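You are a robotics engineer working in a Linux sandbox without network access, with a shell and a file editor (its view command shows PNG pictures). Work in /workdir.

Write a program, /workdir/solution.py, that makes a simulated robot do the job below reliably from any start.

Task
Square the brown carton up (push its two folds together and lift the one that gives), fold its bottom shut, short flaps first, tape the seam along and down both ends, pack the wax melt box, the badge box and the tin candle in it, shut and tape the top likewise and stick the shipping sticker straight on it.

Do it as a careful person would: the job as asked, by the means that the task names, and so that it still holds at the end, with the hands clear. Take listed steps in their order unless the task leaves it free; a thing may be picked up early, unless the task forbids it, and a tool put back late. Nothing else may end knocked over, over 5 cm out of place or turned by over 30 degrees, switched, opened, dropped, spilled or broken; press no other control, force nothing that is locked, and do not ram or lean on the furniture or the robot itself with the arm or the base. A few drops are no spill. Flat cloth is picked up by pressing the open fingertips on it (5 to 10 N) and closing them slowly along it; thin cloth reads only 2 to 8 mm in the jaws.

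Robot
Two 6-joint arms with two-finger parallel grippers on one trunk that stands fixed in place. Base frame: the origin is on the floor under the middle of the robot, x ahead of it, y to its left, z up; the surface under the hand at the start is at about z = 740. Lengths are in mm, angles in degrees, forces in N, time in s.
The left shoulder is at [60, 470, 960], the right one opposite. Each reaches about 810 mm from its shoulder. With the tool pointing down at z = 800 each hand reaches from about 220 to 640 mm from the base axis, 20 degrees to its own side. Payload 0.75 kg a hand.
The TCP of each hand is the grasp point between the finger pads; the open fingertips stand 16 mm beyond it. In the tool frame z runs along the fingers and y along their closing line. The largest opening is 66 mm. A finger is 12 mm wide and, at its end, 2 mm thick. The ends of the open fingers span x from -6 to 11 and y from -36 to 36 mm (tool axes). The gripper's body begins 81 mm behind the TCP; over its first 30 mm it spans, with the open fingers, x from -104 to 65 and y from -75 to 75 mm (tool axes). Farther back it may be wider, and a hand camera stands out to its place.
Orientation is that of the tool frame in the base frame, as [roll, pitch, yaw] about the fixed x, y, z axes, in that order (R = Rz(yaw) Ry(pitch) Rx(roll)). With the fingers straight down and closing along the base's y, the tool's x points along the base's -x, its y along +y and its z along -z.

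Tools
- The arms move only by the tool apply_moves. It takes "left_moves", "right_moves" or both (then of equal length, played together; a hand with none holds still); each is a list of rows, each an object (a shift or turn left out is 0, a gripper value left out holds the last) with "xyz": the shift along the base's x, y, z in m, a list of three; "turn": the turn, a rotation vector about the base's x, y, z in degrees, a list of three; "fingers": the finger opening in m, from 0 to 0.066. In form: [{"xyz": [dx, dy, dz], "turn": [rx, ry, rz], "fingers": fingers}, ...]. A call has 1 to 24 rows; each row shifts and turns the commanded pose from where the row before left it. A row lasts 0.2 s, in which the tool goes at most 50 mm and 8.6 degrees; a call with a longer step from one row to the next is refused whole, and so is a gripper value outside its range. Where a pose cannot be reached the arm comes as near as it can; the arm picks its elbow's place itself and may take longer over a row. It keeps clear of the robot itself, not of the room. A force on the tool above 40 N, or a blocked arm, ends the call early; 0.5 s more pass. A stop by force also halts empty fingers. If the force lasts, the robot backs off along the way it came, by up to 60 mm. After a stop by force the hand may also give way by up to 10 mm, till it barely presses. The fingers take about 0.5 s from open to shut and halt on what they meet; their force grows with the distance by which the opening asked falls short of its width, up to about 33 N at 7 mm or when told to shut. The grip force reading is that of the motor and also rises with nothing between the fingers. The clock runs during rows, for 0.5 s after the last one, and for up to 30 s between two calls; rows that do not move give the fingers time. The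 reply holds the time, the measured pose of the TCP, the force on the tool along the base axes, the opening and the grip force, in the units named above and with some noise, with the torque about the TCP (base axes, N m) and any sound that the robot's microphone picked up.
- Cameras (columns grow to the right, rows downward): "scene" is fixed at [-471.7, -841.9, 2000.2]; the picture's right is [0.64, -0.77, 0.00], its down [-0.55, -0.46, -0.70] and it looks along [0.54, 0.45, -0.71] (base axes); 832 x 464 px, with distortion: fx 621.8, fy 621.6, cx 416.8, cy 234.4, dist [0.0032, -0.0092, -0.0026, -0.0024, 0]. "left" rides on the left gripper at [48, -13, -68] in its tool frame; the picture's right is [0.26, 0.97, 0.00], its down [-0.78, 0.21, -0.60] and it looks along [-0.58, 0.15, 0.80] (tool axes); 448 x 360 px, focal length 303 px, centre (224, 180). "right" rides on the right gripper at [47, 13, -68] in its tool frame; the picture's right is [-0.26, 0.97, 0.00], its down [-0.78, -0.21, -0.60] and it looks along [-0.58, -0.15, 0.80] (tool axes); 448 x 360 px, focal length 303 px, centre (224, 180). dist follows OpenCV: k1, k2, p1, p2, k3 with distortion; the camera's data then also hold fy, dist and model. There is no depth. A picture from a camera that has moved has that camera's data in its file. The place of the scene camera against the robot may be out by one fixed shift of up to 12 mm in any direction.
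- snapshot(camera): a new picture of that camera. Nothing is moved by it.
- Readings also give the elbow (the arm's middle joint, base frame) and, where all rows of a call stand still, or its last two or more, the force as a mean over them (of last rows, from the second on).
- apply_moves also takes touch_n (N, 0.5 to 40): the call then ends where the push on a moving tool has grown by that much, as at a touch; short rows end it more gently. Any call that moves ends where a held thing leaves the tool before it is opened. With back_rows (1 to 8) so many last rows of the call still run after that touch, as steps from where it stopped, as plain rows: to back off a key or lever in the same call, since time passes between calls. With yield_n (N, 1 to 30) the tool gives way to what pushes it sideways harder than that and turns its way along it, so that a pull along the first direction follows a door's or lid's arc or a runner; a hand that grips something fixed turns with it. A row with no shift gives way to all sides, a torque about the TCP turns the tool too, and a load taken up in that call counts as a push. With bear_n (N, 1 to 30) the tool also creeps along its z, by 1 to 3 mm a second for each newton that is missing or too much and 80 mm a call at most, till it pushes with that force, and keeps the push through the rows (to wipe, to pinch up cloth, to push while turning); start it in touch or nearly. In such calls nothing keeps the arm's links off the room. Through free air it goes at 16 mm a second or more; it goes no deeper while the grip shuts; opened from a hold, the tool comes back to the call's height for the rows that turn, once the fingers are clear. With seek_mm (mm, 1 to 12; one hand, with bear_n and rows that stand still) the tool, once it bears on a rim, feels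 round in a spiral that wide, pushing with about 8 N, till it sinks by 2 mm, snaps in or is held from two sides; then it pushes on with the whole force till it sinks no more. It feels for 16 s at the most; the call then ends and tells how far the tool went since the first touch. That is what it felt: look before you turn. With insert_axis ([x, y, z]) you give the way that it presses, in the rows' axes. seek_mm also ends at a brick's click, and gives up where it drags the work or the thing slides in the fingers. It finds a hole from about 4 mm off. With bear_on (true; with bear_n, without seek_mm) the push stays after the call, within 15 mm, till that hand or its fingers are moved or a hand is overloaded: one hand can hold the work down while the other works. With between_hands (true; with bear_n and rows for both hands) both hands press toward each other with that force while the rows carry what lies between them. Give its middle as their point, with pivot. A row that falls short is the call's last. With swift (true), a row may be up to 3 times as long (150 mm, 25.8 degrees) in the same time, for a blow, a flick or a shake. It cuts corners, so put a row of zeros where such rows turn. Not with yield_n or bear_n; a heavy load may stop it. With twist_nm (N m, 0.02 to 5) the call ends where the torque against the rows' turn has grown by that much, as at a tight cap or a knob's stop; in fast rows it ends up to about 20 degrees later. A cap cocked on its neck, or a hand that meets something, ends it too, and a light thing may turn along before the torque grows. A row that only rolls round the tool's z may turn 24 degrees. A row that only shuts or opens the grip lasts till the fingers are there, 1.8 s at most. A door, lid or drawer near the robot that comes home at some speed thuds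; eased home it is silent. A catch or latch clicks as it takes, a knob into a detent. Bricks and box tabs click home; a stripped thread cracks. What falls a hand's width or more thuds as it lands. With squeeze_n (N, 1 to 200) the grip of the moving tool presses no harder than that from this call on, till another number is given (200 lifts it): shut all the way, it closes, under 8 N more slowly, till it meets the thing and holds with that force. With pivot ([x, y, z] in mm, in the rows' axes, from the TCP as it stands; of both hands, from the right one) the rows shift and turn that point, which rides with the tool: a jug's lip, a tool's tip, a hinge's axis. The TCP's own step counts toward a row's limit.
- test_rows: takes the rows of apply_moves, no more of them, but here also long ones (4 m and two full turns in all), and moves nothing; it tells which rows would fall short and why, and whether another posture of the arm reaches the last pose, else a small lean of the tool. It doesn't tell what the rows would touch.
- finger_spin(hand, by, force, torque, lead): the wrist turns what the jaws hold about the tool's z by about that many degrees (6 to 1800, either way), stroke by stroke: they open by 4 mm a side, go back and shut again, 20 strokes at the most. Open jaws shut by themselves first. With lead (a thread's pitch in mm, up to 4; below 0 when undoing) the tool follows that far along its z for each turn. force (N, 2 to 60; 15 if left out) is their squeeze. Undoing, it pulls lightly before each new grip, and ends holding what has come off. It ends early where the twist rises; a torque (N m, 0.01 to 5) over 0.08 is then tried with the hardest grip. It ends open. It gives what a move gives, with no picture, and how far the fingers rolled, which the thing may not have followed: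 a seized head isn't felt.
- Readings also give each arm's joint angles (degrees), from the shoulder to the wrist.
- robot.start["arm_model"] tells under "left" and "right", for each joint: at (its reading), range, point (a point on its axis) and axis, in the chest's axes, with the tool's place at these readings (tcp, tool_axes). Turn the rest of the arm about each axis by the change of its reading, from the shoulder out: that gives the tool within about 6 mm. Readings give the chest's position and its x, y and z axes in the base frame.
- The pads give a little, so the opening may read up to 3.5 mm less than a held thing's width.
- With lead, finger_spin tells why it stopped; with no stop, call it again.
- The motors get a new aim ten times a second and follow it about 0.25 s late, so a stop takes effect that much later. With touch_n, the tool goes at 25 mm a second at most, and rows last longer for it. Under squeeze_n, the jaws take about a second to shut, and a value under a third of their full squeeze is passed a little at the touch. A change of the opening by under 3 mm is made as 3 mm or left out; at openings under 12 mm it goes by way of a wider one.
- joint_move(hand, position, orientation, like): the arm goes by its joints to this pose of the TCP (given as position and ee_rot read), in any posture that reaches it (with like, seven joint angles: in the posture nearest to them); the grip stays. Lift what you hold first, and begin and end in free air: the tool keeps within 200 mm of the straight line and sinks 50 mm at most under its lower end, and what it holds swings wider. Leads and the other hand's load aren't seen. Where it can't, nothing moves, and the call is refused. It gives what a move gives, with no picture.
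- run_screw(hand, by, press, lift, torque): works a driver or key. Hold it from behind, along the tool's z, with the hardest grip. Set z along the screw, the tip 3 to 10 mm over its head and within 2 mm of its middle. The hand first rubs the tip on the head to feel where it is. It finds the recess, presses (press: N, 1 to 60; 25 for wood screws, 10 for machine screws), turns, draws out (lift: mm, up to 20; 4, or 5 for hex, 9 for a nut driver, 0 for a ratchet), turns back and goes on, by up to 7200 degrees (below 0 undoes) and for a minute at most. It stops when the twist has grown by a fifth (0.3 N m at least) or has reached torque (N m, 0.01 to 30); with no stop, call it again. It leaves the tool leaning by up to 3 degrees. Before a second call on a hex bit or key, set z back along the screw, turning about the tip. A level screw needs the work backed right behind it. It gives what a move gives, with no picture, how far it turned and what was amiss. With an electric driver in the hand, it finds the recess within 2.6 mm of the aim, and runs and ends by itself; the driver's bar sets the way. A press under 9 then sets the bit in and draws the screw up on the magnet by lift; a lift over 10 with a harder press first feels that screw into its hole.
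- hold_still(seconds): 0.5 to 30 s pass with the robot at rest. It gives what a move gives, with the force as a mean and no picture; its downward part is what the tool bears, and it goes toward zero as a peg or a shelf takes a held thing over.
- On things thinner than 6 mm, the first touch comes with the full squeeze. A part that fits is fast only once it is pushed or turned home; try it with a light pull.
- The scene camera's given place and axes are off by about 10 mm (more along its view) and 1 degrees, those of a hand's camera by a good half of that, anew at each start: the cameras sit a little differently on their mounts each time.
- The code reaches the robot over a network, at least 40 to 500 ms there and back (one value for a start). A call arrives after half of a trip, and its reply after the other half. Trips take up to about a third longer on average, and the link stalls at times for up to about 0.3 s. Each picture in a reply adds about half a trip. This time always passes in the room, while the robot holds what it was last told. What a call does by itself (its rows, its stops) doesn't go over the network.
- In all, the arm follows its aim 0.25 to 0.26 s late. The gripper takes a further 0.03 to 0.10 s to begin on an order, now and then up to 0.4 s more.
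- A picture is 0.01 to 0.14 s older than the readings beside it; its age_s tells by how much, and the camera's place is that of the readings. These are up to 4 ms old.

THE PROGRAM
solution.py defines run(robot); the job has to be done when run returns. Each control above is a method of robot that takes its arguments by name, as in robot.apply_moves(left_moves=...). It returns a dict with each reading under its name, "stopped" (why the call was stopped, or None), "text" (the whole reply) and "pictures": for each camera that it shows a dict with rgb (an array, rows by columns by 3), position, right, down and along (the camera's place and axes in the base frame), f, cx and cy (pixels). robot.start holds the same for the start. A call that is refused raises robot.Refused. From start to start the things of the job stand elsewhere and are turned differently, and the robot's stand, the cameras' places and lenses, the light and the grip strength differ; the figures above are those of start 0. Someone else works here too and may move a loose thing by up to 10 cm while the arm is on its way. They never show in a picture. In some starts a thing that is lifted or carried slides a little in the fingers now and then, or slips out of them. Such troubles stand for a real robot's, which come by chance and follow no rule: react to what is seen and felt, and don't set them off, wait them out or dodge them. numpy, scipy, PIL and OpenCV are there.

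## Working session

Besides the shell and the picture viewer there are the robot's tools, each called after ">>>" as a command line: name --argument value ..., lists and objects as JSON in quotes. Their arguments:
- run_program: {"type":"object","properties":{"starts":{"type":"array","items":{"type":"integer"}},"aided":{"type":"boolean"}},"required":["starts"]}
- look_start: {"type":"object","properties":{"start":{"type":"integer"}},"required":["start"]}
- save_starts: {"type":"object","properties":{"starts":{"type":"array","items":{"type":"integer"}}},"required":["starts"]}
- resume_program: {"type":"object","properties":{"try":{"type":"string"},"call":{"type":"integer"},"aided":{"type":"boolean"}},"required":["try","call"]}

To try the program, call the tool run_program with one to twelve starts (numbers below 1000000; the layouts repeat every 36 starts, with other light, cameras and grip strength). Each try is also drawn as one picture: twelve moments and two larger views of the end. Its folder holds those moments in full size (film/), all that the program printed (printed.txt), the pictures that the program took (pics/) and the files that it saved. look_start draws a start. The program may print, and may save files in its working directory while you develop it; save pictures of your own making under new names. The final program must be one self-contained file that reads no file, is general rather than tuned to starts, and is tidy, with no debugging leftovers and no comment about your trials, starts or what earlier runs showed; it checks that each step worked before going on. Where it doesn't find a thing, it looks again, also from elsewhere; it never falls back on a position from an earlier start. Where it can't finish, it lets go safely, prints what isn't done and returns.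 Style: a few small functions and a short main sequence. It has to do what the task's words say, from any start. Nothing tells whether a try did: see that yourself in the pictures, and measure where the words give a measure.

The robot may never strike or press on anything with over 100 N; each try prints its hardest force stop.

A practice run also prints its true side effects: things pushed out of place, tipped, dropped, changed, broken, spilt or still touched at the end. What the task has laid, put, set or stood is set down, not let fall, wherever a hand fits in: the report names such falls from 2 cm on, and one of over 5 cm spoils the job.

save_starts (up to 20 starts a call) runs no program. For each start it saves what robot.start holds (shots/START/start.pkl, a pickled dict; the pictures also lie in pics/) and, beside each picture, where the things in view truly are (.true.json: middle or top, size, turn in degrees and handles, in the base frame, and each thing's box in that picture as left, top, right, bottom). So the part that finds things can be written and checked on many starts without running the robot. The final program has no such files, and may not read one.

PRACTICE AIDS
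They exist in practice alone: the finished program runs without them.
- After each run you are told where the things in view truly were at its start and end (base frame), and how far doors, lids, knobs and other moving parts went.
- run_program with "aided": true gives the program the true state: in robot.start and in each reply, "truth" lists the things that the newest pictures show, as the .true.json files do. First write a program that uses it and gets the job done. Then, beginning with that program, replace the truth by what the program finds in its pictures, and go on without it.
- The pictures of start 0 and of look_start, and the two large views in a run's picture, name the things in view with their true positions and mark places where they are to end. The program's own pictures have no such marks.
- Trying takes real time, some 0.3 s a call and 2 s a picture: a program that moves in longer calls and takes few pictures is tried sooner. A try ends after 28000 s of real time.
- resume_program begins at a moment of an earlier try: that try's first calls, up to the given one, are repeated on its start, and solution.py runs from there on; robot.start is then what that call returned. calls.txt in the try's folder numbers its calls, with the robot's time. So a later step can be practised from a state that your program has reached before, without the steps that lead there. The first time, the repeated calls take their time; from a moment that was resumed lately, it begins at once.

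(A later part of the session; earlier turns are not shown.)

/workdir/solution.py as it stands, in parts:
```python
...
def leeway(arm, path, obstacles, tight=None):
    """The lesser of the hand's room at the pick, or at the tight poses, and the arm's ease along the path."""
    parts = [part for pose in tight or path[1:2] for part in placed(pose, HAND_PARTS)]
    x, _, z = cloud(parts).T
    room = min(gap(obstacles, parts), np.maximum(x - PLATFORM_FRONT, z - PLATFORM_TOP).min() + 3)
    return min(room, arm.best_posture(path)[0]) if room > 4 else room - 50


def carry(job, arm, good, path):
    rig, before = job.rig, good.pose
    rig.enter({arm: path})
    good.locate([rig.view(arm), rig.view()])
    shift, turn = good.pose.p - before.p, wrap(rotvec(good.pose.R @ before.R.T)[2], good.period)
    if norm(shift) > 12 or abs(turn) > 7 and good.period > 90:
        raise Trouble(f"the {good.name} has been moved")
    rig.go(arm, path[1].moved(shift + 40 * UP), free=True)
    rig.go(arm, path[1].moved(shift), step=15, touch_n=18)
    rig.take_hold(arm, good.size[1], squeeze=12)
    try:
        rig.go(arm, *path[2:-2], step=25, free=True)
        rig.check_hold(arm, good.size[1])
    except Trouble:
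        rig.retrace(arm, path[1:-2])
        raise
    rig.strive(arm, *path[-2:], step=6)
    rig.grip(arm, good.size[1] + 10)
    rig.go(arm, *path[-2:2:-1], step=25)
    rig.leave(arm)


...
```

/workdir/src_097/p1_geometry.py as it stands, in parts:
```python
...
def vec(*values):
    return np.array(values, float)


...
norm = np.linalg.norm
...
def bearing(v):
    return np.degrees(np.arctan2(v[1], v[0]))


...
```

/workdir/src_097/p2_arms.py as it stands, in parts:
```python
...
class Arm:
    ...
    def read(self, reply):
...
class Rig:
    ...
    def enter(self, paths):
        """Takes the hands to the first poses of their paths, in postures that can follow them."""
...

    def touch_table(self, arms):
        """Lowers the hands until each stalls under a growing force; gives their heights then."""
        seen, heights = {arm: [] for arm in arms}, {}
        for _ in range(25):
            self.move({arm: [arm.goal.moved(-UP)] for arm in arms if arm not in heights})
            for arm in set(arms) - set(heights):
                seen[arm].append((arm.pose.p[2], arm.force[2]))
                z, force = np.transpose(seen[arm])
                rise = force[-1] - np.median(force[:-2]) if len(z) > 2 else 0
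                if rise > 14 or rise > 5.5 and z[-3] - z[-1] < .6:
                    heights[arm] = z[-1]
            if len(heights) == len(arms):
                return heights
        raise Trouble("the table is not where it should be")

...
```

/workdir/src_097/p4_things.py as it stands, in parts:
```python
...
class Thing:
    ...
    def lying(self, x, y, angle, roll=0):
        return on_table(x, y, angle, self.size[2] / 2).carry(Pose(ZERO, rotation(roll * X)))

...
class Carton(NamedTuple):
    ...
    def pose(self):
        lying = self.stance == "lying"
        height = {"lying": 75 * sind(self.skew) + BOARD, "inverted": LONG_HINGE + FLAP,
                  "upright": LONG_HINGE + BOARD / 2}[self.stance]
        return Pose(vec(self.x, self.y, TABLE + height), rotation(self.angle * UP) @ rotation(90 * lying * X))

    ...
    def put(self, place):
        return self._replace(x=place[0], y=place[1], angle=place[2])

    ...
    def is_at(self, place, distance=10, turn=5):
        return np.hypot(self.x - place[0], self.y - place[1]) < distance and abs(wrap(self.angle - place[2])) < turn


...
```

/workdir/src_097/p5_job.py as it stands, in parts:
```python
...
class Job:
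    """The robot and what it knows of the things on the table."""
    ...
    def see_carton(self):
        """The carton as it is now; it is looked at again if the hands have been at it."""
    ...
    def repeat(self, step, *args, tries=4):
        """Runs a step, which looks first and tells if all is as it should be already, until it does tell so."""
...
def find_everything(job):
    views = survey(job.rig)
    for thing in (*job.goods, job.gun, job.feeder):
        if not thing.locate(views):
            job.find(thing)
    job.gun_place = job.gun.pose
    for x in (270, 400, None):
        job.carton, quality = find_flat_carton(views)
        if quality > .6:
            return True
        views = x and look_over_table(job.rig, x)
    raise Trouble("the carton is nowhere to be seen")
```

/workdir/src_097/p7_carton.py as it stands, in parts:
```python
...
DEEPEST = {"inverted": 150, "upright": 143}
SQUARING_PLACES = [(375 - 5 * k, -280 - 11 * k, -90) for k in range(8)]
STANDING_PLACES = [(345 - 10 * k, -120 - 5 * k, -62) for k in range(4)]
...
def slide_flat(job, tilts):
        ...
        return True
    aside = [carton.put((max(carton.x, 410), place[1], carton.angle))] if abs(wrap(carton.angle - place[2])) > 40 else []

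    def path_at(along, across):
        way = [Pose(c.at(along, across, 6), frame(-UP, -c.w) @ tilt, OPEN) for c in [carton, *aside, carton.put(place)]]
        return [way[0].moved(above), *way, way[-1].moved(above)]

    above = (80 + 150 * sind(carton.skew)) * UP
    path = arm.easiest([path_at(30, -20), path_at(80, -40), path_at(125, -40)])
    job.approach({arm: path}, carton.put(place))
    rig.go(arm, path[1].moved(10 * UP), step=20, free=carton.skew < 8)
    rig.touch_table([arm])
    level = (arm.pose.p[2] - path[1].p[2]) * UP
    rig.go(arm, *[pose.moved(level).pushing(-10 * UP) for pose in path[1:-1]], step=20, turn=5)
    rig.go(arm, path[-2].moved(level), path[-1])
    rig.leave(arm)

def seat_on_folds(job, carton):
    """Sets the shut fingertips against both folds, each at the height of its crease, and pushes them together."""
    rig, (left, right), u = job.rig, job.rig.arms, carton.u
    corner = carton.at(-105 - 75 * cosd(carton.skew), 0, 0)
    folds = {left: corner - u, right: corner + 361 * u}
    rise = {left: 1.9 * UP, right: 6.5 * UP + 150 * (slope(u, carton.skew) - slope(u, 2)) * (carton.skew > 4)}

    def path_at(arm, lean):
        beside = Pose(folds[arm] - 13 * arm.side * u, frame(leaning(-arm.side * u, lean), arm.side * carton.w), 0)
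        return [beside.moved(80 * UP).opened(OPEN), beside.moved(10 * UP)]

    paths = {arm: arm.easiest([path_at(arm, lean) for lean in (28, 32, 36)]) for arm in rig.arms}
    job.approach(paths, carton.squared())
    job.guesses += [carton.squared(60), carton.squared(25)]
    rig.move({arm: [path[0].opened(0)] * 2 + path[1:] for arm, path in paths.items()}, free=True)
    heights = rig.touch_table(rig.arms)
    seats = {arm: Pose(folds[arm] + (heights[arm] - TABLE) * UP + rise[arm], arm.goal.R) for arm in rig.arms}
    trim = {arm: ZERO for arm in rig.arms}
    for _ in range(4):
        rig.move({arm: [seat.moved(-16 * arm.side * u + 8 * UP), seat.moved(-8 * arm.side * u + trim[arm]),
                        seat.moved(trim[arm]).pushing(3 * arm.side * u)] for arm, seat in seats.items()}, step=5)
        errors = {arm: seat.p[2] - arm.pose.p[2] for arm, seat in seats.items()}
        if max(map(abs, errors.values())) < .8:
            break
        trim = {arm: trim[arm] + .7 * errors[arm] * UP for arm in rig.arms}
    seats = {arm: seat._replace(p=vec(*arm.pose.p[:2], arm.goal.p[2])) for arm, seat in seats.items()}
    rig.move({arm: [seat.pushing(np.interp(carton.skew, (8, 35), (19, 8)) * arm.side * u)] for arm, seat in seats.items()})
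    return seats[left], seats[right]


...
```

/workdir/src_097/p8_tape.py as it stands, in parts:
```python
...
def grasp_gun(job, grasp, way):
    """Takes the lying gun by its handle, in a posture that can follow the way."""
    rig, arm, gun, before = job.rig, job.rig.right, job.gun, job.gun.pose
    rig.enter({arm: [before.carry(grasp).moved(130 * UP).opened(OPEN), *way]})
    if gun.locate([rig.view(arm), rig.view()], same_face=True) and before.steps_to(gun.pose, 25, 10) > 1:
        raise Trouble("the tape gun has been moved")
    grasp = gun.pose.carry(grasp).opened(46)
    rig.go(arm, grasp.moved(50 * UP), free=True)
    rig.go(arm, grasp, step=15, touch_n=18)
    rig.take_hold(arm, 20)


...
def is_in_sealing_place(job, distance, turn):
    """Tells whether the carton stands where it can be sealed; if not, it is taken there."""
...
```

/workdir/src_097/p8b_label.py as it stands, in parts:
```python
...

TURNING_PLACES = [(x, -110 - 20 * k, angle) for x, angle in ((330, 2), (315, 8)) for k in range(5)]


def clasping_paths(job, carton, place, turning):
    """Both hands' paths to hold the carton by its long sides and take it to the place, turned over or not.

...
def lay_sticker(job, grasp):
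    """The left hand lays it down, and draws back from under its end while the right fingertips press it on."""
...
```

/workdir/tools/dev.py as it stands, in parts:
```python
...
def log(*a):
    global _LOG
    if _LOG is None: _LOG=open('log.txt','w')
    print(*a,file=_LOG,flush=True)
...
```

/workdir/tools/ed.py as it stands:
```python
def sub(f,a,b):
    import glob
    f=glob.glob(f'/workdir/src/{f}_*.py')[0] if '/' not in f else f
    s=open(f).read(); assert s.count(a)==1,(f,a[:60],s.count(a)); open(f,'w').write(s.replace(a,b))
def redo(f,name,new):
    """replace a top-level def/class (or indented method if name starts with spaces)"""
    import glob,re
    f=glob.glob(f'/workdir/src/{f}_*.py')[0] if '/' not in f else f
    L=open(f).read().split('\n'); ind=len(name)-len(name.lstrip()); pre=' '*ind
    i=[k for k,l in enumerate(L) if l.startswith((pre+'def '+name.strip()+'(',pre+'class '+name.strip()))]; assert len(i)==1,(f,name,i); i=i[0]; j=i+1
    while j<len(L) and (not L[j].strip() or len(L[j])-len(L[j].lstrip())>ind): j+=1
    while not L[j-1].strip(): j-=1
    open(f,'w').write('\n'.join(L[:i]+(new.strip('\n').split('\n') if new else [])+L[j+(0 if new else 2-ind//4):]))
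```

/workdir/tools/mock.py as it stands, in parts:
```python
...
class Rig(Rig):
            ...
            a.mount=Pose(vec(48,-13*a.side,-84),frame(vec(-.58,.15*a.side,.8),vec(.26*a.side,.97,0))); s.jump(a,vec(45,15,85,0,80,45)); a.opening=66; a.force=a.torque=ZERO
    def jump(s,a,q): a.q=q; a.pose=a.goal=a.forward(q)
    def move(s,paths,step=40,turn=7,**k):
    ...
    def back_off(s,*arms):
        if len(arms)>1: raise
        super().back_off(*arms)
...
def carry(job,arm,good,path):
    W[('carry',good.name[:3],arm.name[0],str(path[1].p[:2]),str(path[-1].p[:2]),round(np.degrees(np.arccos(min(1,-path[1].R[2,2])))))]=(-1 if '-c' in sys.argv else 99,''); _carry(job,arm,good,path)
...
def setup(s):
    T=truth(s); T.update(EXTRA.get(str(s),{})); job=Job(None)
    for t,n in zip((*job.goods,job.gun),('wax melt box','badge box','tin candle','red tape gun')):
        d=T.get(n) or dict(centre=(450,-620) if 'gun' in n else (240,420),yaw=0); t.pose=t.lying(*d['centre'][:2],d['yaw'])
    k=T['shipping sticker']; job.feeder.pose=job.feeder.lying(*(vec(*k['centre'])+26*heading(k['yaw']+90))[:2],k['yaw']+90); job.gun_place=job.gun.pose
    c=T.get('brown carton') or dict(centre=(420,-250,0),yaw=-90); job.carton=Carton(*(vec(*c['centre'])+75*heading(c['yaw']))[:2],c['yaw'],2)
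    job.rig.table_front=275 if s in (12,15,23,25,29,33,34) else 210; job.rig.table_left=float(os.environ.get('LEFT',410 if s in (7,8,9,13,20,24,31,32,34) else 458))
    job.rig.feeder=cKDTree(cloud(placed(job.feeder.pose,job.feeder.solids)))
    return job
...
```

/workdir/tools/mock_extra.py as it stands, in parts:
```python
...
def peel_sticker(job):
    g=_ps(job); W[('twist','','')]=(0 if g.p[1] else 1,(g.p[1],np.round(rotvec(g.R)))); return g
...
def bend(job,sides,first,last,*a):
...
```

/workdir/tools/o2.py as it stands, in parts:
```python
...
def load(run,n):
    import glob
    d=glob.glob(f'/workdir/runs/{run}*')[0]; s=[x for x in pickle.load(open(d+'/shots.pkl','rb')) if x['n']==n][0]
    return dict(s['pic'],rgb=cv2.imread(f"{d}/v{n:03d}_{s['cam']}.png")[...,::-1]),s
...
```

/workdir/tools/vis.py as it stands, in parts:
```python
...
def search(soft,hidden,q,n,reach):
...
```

```bash
cd /workdir; cat > /tmp/e.py <<'E'
exec(open('/workdir/tools/ed.py').read())
sub('p6','''for k in range(5)]


def clasping''','''for k in range(5)]
OPENING_PLACES = [(325, -135, 5), (315, -160, 5)]


def clasping''')
sub('p6','''        return True
    bend(job, {arm: arm.side''','''        return True
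    if not carton.is_at(OPENING_PLACES[0], 42, 9):
        job.repeat(drag, OPENING_PLACES)
        return False
    bend(job, {arm: arm.side''')
sub('p6','if room > 4 else room - 50','if room > 1 else room - 50')
sub('p6','''    rig, before = job.rig, good.pose
''','''    rig, before = job.rig, good.pose
    rig.make_way(arm)
''')
sub('p8','''    rig.enter({arm: [before.carry(grasp)''','''    rig.make_way(arm)
    rig.enter({arm: [before.carry(grasp)''')
sub('p2','''    def touch_table(self, arms):''','''    def make_way(self, arm):
        """Takes the other hand home, if it is still where it has looked from."""
        self.back_off(*[other for other in self.arms if other is not arm and norm(other.pose.p - other.home) > 80])

    def touch_table(self, arms):''')
E
python3 /tmp/e.py; cat >> tools/mock_extra.py <<'E'
if os.environ.get('NOISE'):
    RNG=np.random.default_rng(int(os.environ['NOISE']))
    def _see(s):
        if s.guesses:
            c=s.guesses[0]; moved=c[:3]!=s.carton[:3]; r=RNG.uniform(-1,1,3)*((8,8,3.5) if moved else (2,2,1))
            if c.stance=='lying' and c.skew>80 and s.carton.skew<10: r=RNG.uniform(-1,1,3)*(8,15,4); c=c._replace(skew=RNG.uniform(84,96))
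            if c.stance!='lying' and c.left==90 and s.carton.left<90: r=RNG.uniform(-1,1,3)*(12,5,4)+(10,0,2)
            s.carton,s.guesses=c.put(c[:3]+r),[]
        return s.carton
    Job.see_carton=_see
    def label(job):
        job.see_carton()
        if getattr(job,'stuck',0): return True
        if is_in_sealing_place(job,35,15): lay_sticker(job,peel_sticker(job)); job.stuck=1
    def jitter(job):
        for t in (*job.goods,job.gun,job.feeder): t.pose=t.lying(*(vec(*t.pose.p[:2],bearing(t.pose.R[:,0]))+RNG.uniform(-1,1,3)*(7,7,2)))
        job.gun_place=job.gun.pose; job.carton=job.carton.put(job.carton[:3]+RNG.uniform(-1,1,3)*(7,7,2))
        for a in job.rig.arms: a.offsets=RNG.normal(0,1,6)*(.6,.8,1,1.5,2,1.5); a.shift=RNG.normal(0,2,3); job.rig.jump(a,a.q)
E
sed -i 's/^    job.rig.feeder=cKDTree/    if os.environ.get("NOISE"): jitter(job)\n    job.rig.feeder=cKDTree/; s/def jump(s,a,q): a.q=q; a.pose=a.goal=a.forward(q)/def jump(s,a,q): a.q=q; a.pose=a.goal=a.true(q)/' tools/mock.py; python3 - <<'E'
import pickle,glob,numpy as np
np.set_printoptions(precision=1,suppress=True)
O=[];S=[]
for f in glob.glob('/workdir/runs/097_start*/shots.pkl'):
    c=pickle.load(open(f,'rb'))['cal']
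    for a in c: O.append(a[0]); S.append(a[1])
print(np.mean(O,0),np.std(O,0),np.mean(S,0),np.std(S,0))
E
nproc; time (for n in 1 2; do NOISE=$n tools/mockall | grep -v ' place ' | grep -v twist | awk '/^[0-9]+ [0-9]+s/{s=$1;next} /FAIL/{print;next} {print s,$0}' | grep -E 'FAIL|ease -|ease 0|feeder [0-3] |feeder -|platform' | cut -c1-150; done)
```

```text
[ 0.   0.1 -0.1  0.1 -0.2 -0.7] [0.7 0.3 0.4 2.8 1.3 2.4] [-0.5 -0.5 -0.2] [3.8 4.8 3.6]
2
3  park l platform -2 [241 127 754] 
4  stand_on_end l platform 2 [ 261 -203 894]
8  square_up l ease -3 (([ 350, -172, 744]), ([ 60, 73, 31, 25, 46, -135])) 
8  stand_on_end l platform 2 [ 246 -235 895] 
8  label l platform 1 [ 296 -127 862] 
13  stand_on_end l platform 2 [ 241 -257 894] 
24  square_up l feeder 2 
30 FAIL squaring the carton up the right arm cannot follow its path
31  label l platform 2 [300 -72 862] 
8  square_up l ease -6 (([ 342, -182, 744]), ([ 62, 76, 27, 24, 45, -133])) 
8  tape l ease 0 (([ 322, -174, 985]), ([ 78, 57, 25, -38, 64, 50])) 
23  park r feeder 1 
24  park l feeder 3 Traceback (most recent call last):
  File "/tmp/e.py", line 2, in <module>
    sub('p6','''for k in range(5)]
    ~~~^^^^^^^^^^^^^^^^^^^^^^^^^^^
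    
    
    ...<4 lines>...
    
    
    def clasping''')
    ^^^^^^^^^^^^^^^^
  File "<string>", line 4, in sub
AssertionError: ('/workdir/src/p6_goods.py', 'for k in range(5)]\n\n\ndef clasping', 0)

real	2m29.562s
user	4m49.564s
sys	0m0.185s
```

```bash
cd /workdir; sed -i "0,/sub('p6'/s//sub('p8b'/; 0,/sub('p6'/s//sub('p8b'/" /tmp/e.py; python3 /tmp/e.py; grep -E 'square_up l' runs/097_start368/log.txt | sed 's/ F .* op/ op/' | cut -c1-120 | sed -n '1p;6,14p'; grep see_carton runs/097_start368/log.txt | head -4 | cut -c1-130; python3 - <<'E'
import pickle,glob
s=pickle.load(open(glob.glob('/workdir/shots/0/start.pkl')[0],'rb'))
m=s['arm_model']['left']
print([j['range'] for j in (m['joints'] if 'joints' in m else m.values()) if isinstance(j,dict) and 'range' in j] if isinstance(m,dict) else m)
E
python3 tools/mock.py 8 13 20 24 30 | tr -s ' ' | cut -c1-130; grep -E 'see_carton|slide_flat' runs/097_start390/log.txt | head -12 | cut -c1-150
```

```text
[205] square_up l 333.4 -173.9 745.4 e 0.8 -1.7 -1.1 op 0.0 q 62 67 42 26 39 -125
[210] square_up l 331.6 -172.5 742.5 e -1.0 -0.2 -4.1 op 0.0 q 62 67 44 27 38 -127
[211] square_up l 331.7 -172.4 742.3 e -0.9 -0.2 -4.2 op 0.0 q 62 66 46 29 35 -129
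[212] square_up l 331.9 -172.2 742.4 e -0.7 0.0 -4.1 op 0.0 q 62 66 48 30 34 -131
[213] square_up l 331.7 -172.0 742.4 e -0.9 0.3 -4.2 op 0.0 q 62 65 50 33 32 -134
[214] square_up l 331.5 -171.4 742.5 e -1.1 0.8 -4.0 op 0.0 q 62 65 51 35 31 -135
[215] square_up l 331.5 -171.3 742.5 e -1.2 0.9 -4.0 op 0.0 q 62 65 51 35 31 -136
[216] square_up l 331.4 -171.0 742.5 e -1.3 1.2 -4.0 op 0.0 q 62 65 51 35 31 -136
[218] square_up l 332.8 -82.3 925.0 e 1.1 -0.0 -1.5 op 0.0 q 57 31 78 34 39 -137
  ## [180] see_carton lying 339.2 -354.1 -89.4 1.8 flaps 0 0 0 0 q 0.97 (1s) | true 335.8 -352.0 746.5 az -89.7 uz 0.00 vz -0.00 t
  ## [231] see_carton lying 335.2 -278.3 -89.2 89.6 flaps 0 0 0 0 q 0.92 (2s) | true 333.2 -276.2 818.8 az -89.6 uz 0.00 vz -0.00 
  ## [248] see_carton inverted 304.3 -164.7 -62.8 89.6 flaps 0 1 0 -2 q 0.91 (1s) | true 301.0 -162.5 866.3 az -62.4 uz 0.00 vz -1
  ## [263] see_carton inverted 346.4 -126.4 -62.6 86.8 flaps 0 1 0 -1 q 0.90 (1s) | true 344.6 -124.3 866.3 az -62.3 uz 0.00 vz -1
[]
8 5s 
 park l feeder 9 
 slide_flat place [ 340 -357 -90] 0 
 square_up l ease 0 (([ 340., -176., 744.]), ([ 62., 70., 37., 24., 43., -132.])) 
 stand_on_end place [ 315 -165 -62] 0 
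 drag place [ 365 -170 -1] 0 
 turn_over place [ 330 -170 2] 0 
 drag place [320. -94. -47.] 0 
 drag place [ 335. -124. -32.] 0 
 twist 0 (np.float64(12.0), ([90., 79., 45.]))
13 4s 
 slide_flat place [ 350 -335 -90] 0 
 stand_on_end place [ 335 -125 -62] 0 
 drag place [ 366 -158 -1] 0 
 drag place [ 324. -107. -14.] 0 
 twist 0 (np.float64(12.0), ([-84., 96., -66.]))
20 4s 
 slide_flat place [ 355 -324 -90] 0 
 drag place [ 368 -134 -1] 0 
 twist 0 (np.float64(12.0), ([-84., 96., -66.]))
24 6s 
 park l feeder 3 
 turn_over place [ 315 -190 8] 0 
 shift place [ 315 -190 8] 0 
 drag place [303 -60 -62] 0 
 twist 0 (np.float64(26.0), ([93., 43., 4.]))
30 4s 
 slide_flat r ease 2 (([426., -3., 831.]), ([ 52., 62., 27., 0., 90., -36.]))
[89] slide_flat r 428.5 -6.1 756.1 e 0.3 1.6 0.1 F 1 1 0 P 0 0 0  op 65.7 q 50 64 38 5 77 -35
[104] slide_flat r 355.2 -313.9 753.2 e 0.2 -3.9 -0.1 F 2 0 3 P 0 0 -10  op 65.5 q 26 21 124 5 33 28
[105] slide_flat r 353.2 -311.7 836.0 e -1.8 -1.7 0.6 F 0 0 -2 P 0 0 0  op 65.7 q 26 9 122 5 49 29
  ## [111] see_carton lying 415.2 -304.7 -104.3 0.7 flaps 0 0 0 0 q 0.39 (1s) | true 376.7 -240.7 746.4 az -12.2 uz 0.00 vz -0.00 th 2 ft=0 fb=0 rt=0 
  ## [111] see_carton lying 373.5 -242.2 -12.9 1.4 flaps 0 0 0 0 q 0.96 (3s) | true 376.7 -240.7 746.4 az -12.2 uz 0.00 vz -0.00 th 2 ft=0 fb=0 rt=0 b
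[116] slide_flat r 399.5 -267.0 756.1 e 1.2 1.4 0.1 F 0 1 2 P 0 0 0  op 65.7 q 29 28 111 3 39 -44
[120] slide_flat r 358.1 -311.3 753.8 e 3.1 -1.3 -0.2 F 4 0 1 P 0 0 -10  op 65.6 q 27 22 123 3 34 31
[121] slide_flat r 355.9 -307.1 827.6 e 0.9 2.9 -2.0 F 0 0 -2 P 0 0 0  op 65.7 q 27 11 121 3 48 31
  ## [127] see_carton lying 371.3 -248.1 -12.2 2.2 flaps 0 0 0 0 q 0.96 (1s) | true 375.0 -251.1 746.4 az -11.5 uz 0.00 vz -0.00 th 2 ft=0 fb=0 rt=0 b
[132] slide_flat r 395.7 -272.2 755.4 e -0.6 1.8 -0.6 F 0 0 1 P 0 0 0  op 65.7 q 28 28 111 6 41 -48
[138] slide_flat r 358.3 -311.2 753.5 e 3.3 -1.2 0.4 F 3 0 3 P 0 0 -10  op 65.8 q 25 22 124 7 33 26
[139] slide_flat r 358.7 -308.2 832.6 e 3.7 1.8 0.8 F -1 0 -2 P 0 0 0  op 65.7 q 26 10 121 6 48 28
```

```bash
cd /workdir; python3 - <<'E'
import pickle,glob,re
s=pickle.load(open('/workdir/shots/0/start.pkl','rb'))
print(re.findall(r"'range': \[[^]]*\]",str(s['arm_model']['left'])))
E
for f in runs/09[0-7]_start*/log.txt; do grep -B1 -E 'TROUBLE .*(has been moved|no proper hold)' $f | grep -v '^--' | paste - - | awk -v f=${f:5:12} '{print f,$2,$3,$(NF-5),$(NF-4),$(NF-3),$(NF-2),$(NF-1),$NF}'; done | cut -d' ' -f2- | sed 's/\[[0-9]*\]//' | sort | uniq -c | sort -rn | head -12
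```

```text
["'range': [[-175.0, 175.0]"]
     10 take_hold l left hand has no proper hold
      7 enter r TROUBLE the carton has been moved
      1 strive r TROUBLE the carton has been moved
      1 jump l TROUBLE the carton has been moved
```

```bash
cd /workdir; python3 - <<'E'
import pickle,glob,re
s=pickle.load(open('/workdir/shots/0/start.pkl','rb'))
print(re.findall(r"'range': \[\[.*?\]\]",str(s['arm_model']['left'])))
E
for f in $(grep -l 'the carton has been moved' runs/09[0-7]_start*/log.txt); do echo $f; grep -E 'see_carton|carton has been moved|^====' $f | grep -B1 -A1 'has been moved' | cut -c1-140 | head -3; done 2>&1 | head -40
```

```text
["'range': [[-175.0, 175.0], [-104.0, 70.0], [0.0, 0.0], [2.0, 178.0], [-175.0, 175.0], [-105.0, 126.0], [-175.0, 175.0]]"]
runs/090_start24/log.txt
  ## [502] see_carton upright 271.5 -196.6 12.5 88.1 flaps -41 0 -1 -1 q 0.70 (2s) | true 322.8 -187.7 848.5 az 102.2 uz -1.00 vz 0.00 th 87
  ## TROUBLE the carton has been moved
  ## [524] see_carton upright 274.8 -190.8 15.3 84.8 flaps -25 -7 -4 10 q 0.56 (2s) | true 322.8 -187.7 848.5 az 102.2 uz -1.00 vz 0.00 th 8
runs/091_start34/log.txt
  ## [449] see_carton inverted 387.5 -110.9 -1.8 87.3 flaps 90 90 90 90 q 0.92 (2s) | true 387.9 -107.5 866.3 az -1.3 uz -0.00 vz -1.00 th 8
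  ## TROUBLE the carton has been moved
  ## [493] see_carton inverted 387.7 -111.6 -1.5 87.5 flaps 90 90 90 90 q 0.91 (1s) | true 387.8 -107.5 866.3 az -1.3 uz 0.00 vz -1.00 th 87
runs/092_start12/log.txt
  ## [362] see_carton inverted 390.8 -101.4 8.1 87.5 flaps 66 88 81 88 q 0.95 (1s) | true 390.5 -101.5 866.2 az 8.6 uz -0.00 vz -1.00 th 88 
  ## TROUBLE the carton has been moved
  ## [379] see_carton inverted 390.1 -65.0 9.6 87.6 flaps 81 88 81 88 q 0.93 (1s) | true 390.0 -65.2 866.2 az 10.0 uz 0.00 vz -1.00 th 88 ft
runs/092_start5/log.txt
==== fill call 417 MB 307 cpu 61 real 1955 sim 723.3
  ## TROUBLE the carton has been moved
  ## [434] see_carton upright 332.8 -108.0 4.0 91.5 flaps -44 -1 -48 2 q 0.85 (1s) | true 332.0 -104.5 792.3 az -177.2 uz 0.00 vz 1.00 th 87
runs/096_start19/log.txt
==== flip call 1098 MB 322 cpu 97 real 2832 sim 1492.8
  ## TROUBLE the carton has been moved
  ## [1113] see_carton inverted 399.6 -110.7 6.7 88.5 flaps 90 90 90 90 q 0.22 (1s) | true 325.5 -114.5 866.2 az 6.7 uz 0.00 vz -1.00 th 87 
```

```bash
cd /workdir; cat > /tmp/e.py <<'E'
exec(open('/workdir/tools/ed.py').read())
sub('p7','for k in range(8)]','for k in range(6)] + [(340, -346, -90)]')
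sub('p7','for lean in (28, 32, 36)]','for lean in (28, 32, 36, 41)]')
sub('p7','[path_at(30, -20), path_at(80, -40), path_at(125, -40)]','itertools.starmap(path_at, ((30, -20), (80, -40), (125, -40), (-75, -30)))')
E
python3 /tmp/e.py; sed -i 's/(.6,.8,1,1.5,2,1.5); a.shift=RNG.normal(0,2,3)/(.7,.3,.4,2.8,1.3,2.4); a.shift=RNG.normal(0,4,3)/' tools/mock_extra.py; cat > tools/mc <<'E'
#!/bin/bash
for n in "$@"; do NOISE=$n /workdir/tools/mockall | grep -v ' place ' | grep -v twist | awk '/^[0-9]+ [0-9]+s/{s=$1;next} /FAIL/{print;next} {print s,$0}' | grep -E 'FAIL|ease -|ease 0|feeder [0-2] |feeder -|platform (-|0)' | cut -c1-150; done
E
chmod +x tools/mc; tools/mc 1 2 3 4 5 6 7
```

```text
3  park l platform -2 [241 127 754] 
8  square_up l ease 0 (([ 345, -172, 744]), ([ 60, 70, 41, 34, 38, -144])) 
24  square_up l feeder 2 
8 FAIL taping the bottom the left arm cannot follow its path
23  park r feeder 1 
3  park l feeder 1 
17  park l feeder 2 
8  park l platform -1 [226 -19 758] 
24  park l feeder 2 
24  label l platform -1 [301 -73 862] 
8  park l platform -1 [226 -17 758] 
34  label l platform -1 [298 -68 862] 
23  park r feeder 1 
```

```bash
cd /workdir; python3 - <<'E'
import re,glob,numpy as np
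for f in sorted(glob.glob('runs/09[467]_start*/log.txt')):
    L=open(f).read().split('\n'); s=[i for i,l in enumerate(L) if '## sticker [' in l]
    if not s: continue
    i=s[-1]; c=[l for l in L[:i] if 'see_carton' in l]
    est=lambda l:(float(l.split()[6]),float(re.search(r'az (\S+)',l)[1]))
    a,t=est(c[-1]); a0,t0=est(c[-2]); err=(a-t+90)%180-90; err0=(a0-t0+90)%180-90
    m=re.search(r"sticker \[(.*)\] q (\S+) true \('(.*)', (\S+), (\S+)\)",L[i]); 
    fd=[l for l in L[:i] if ' sticker ' in l and 'look_at' in l][-1]; k=re.search(r'sticker (\S+) (\S+) (\S+) .*true \(\[(\S+), (\S+), \S+\], (\S+),',fd)
    print(f[6:17].replace('_start',' ').ljust(7),'seen',m[1],'| true',m[3],'ang %.1f'%((float(m[4])+err+45)%90-45),'| carton err %.1f'%err0,'feeder err',k and '%.1f at %s %s'%((float(k[3])-float(k[6])+45)%90-45,k[4],k[5]))
E
```

```text
94 10/  seen 17.3 24.7 -2.1 | true 18 28 0 ang -1.6 | carton err 0.3 feeder err -0.2 at 579.0 148.0
94 11/  seen 18.9 25.1 -0.7 | true 18 30 0 ang -0.3 | carton err -0.4 feeder err -1.0 at 463.0 291.0
94 12/  seen 14.  33.4 -1.4 | true 13 34 0 ang -2.1 | carton err 0.0 feeder err 0.2 at 580.0 240.0
94 23/  seen 13.2 33.  -1.1 | true 13 30 0 ang -0.3 | carton err 0.9 feeder err 0.5 at 620.0 93.0
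94 34/  seen 14.9 25.8 -2.8 | true 16 30 0 ang -3.5 | carton err -0.2 feeder err -0.2 at 637.0 87.0
94 4/l  seen 16.1 24.7 -3.7 | true 15 30 0 ang -4.8 | carton err 0.3 feeder err 0.6 at 495.0 240.0
94 6/l  seen 13.1 25.5 -0.1 | true 14 27 0 ang 0.4 | carton err 0.4 feeder err 0.3 at 468.0 201.0
94 7/l  seen 13.3 35.5 -1.5 | true 14 32 0 ang -2.3 | carton err -0.2 feeder err 0.0 at 470.0 150.0
94 9/l  seen 14.9 28.1 -3.6 | true 16 29 0 ang -4.0 | carton err 0.2 feeder err 0.6 at 507.0 61.0
96 14/  seen 15.  35.2 -1.7 | true 15 28 0 ang -1.7 | carton err -1.3 feeder err -0.1 at 481.0 244.0
96 15/  seen 18.3 31.8 -1.3 | true 17 34 0 ang -1.1 | carton err -1.2 feeder err -0.5 at 655.0 161.0
96 18/  seen 12.3 28.2 -2.6 | true 11 24 0 ang -1.7 | carton err 0.2 feeder err 0.6 at 563.0 166.0
96 2/l  seen 16.1 28.3 -1.9 | true 15 38 0 ang -2.5 | carton err 1.0 feeder err 0.3 at 565.0 177.0
96 21/  seen 11.9 29.2 -0.1 | true 12 28 0 ang -0.3 | carton err 0.1 feeder err 0.0 at 527.0 209.0
96 22/  seen 10.3 26.1 -0.9 | true 9 29 0 ang -0.2 | carton err 2.0 feeder err 0.6 at 477.0 220.0
96 25/  seen 17.2 31.4 -1.  | true 18 38 0 ang -1.3 | carton err 0.4 feeder err 0.2 at 573.0 133.0
96 26/  seen 15.2 32.6 -0.7 | true 15 33 0 ang -0.4 | carton err 0.6 feeder err 0.4 at 553.0 95.0
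96 27/  seen 10.  30.  -1.7 | true 10 29 0 ang -1.1 | carton err 0.9 feeder err 0.8 at 619.0 60.0
96 9/l  seen 14.3 29.1 -1.4 | true 16 31 0 ang -1.3 | carton err -0.2 feeder err 0.3 at 507.0 61.0
97 360  seen 16.1 18.8 -3.1 | true 17 19 0 ang -4.2 | carton err -0.4 feeder err 0.1 at 498.0 141.0
97 368  seen 12.3 23.9 -1.2 | true 10 26 0 ang -1.7 | carton err 0.3 feeder err 0.1 at 497.0 -14.0
97 373  seen 13.6 23.1 -1.6 | true 13 28 0 ang -1.4 | carton err 0.3 feeder err 0.6 at 536.0 4.0
97 376  seen 13.8 30.2 -1.5 | true 14 27 0 ang -1.5 | carton err 0.6 feeder err 0.4 at 489.0 223.0
97 377  seen 15.5 21.2 -1.1 | true 16 27 0 ang -1.4 | carton err 0.4 feeder err 0.3 at 480.0 290.0
97 388  seen 15.2 23.7  0.8 | true 14 27 0 ang -1.6 | carton err -1.3 feeder err -0.6 at 547.0 296.0
97 389  seen 19.2 26.9 -1.1 | true 18 31 0 ang -0.7 | carton err 0.0 feeder err 0.0 at 580.0 240.0
97 390  seen 15.7 32.  -0.4 | true 17 29 0 ang -0.7 | carton err -0.6 feeder err -0.9 at 585.0 210.0
97 391  seen 13.1 29.  -1.4 | true 12 30 0 ang -1.7 | carton err 0.5 feeder err 0.1 at 501.0 121.0
97 392  seen 13.8 26.6 -2.2 | true 14 26 0 ang -1.2 | carton err 0.6 feeder err 0.6 at 530.0 90.0
97 395  seen 16.1 26.1 -0.4 | true 18 24 0 ang -0.2 | carton err 0.0 feeder err -0.8 at 536.0 105.0
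```

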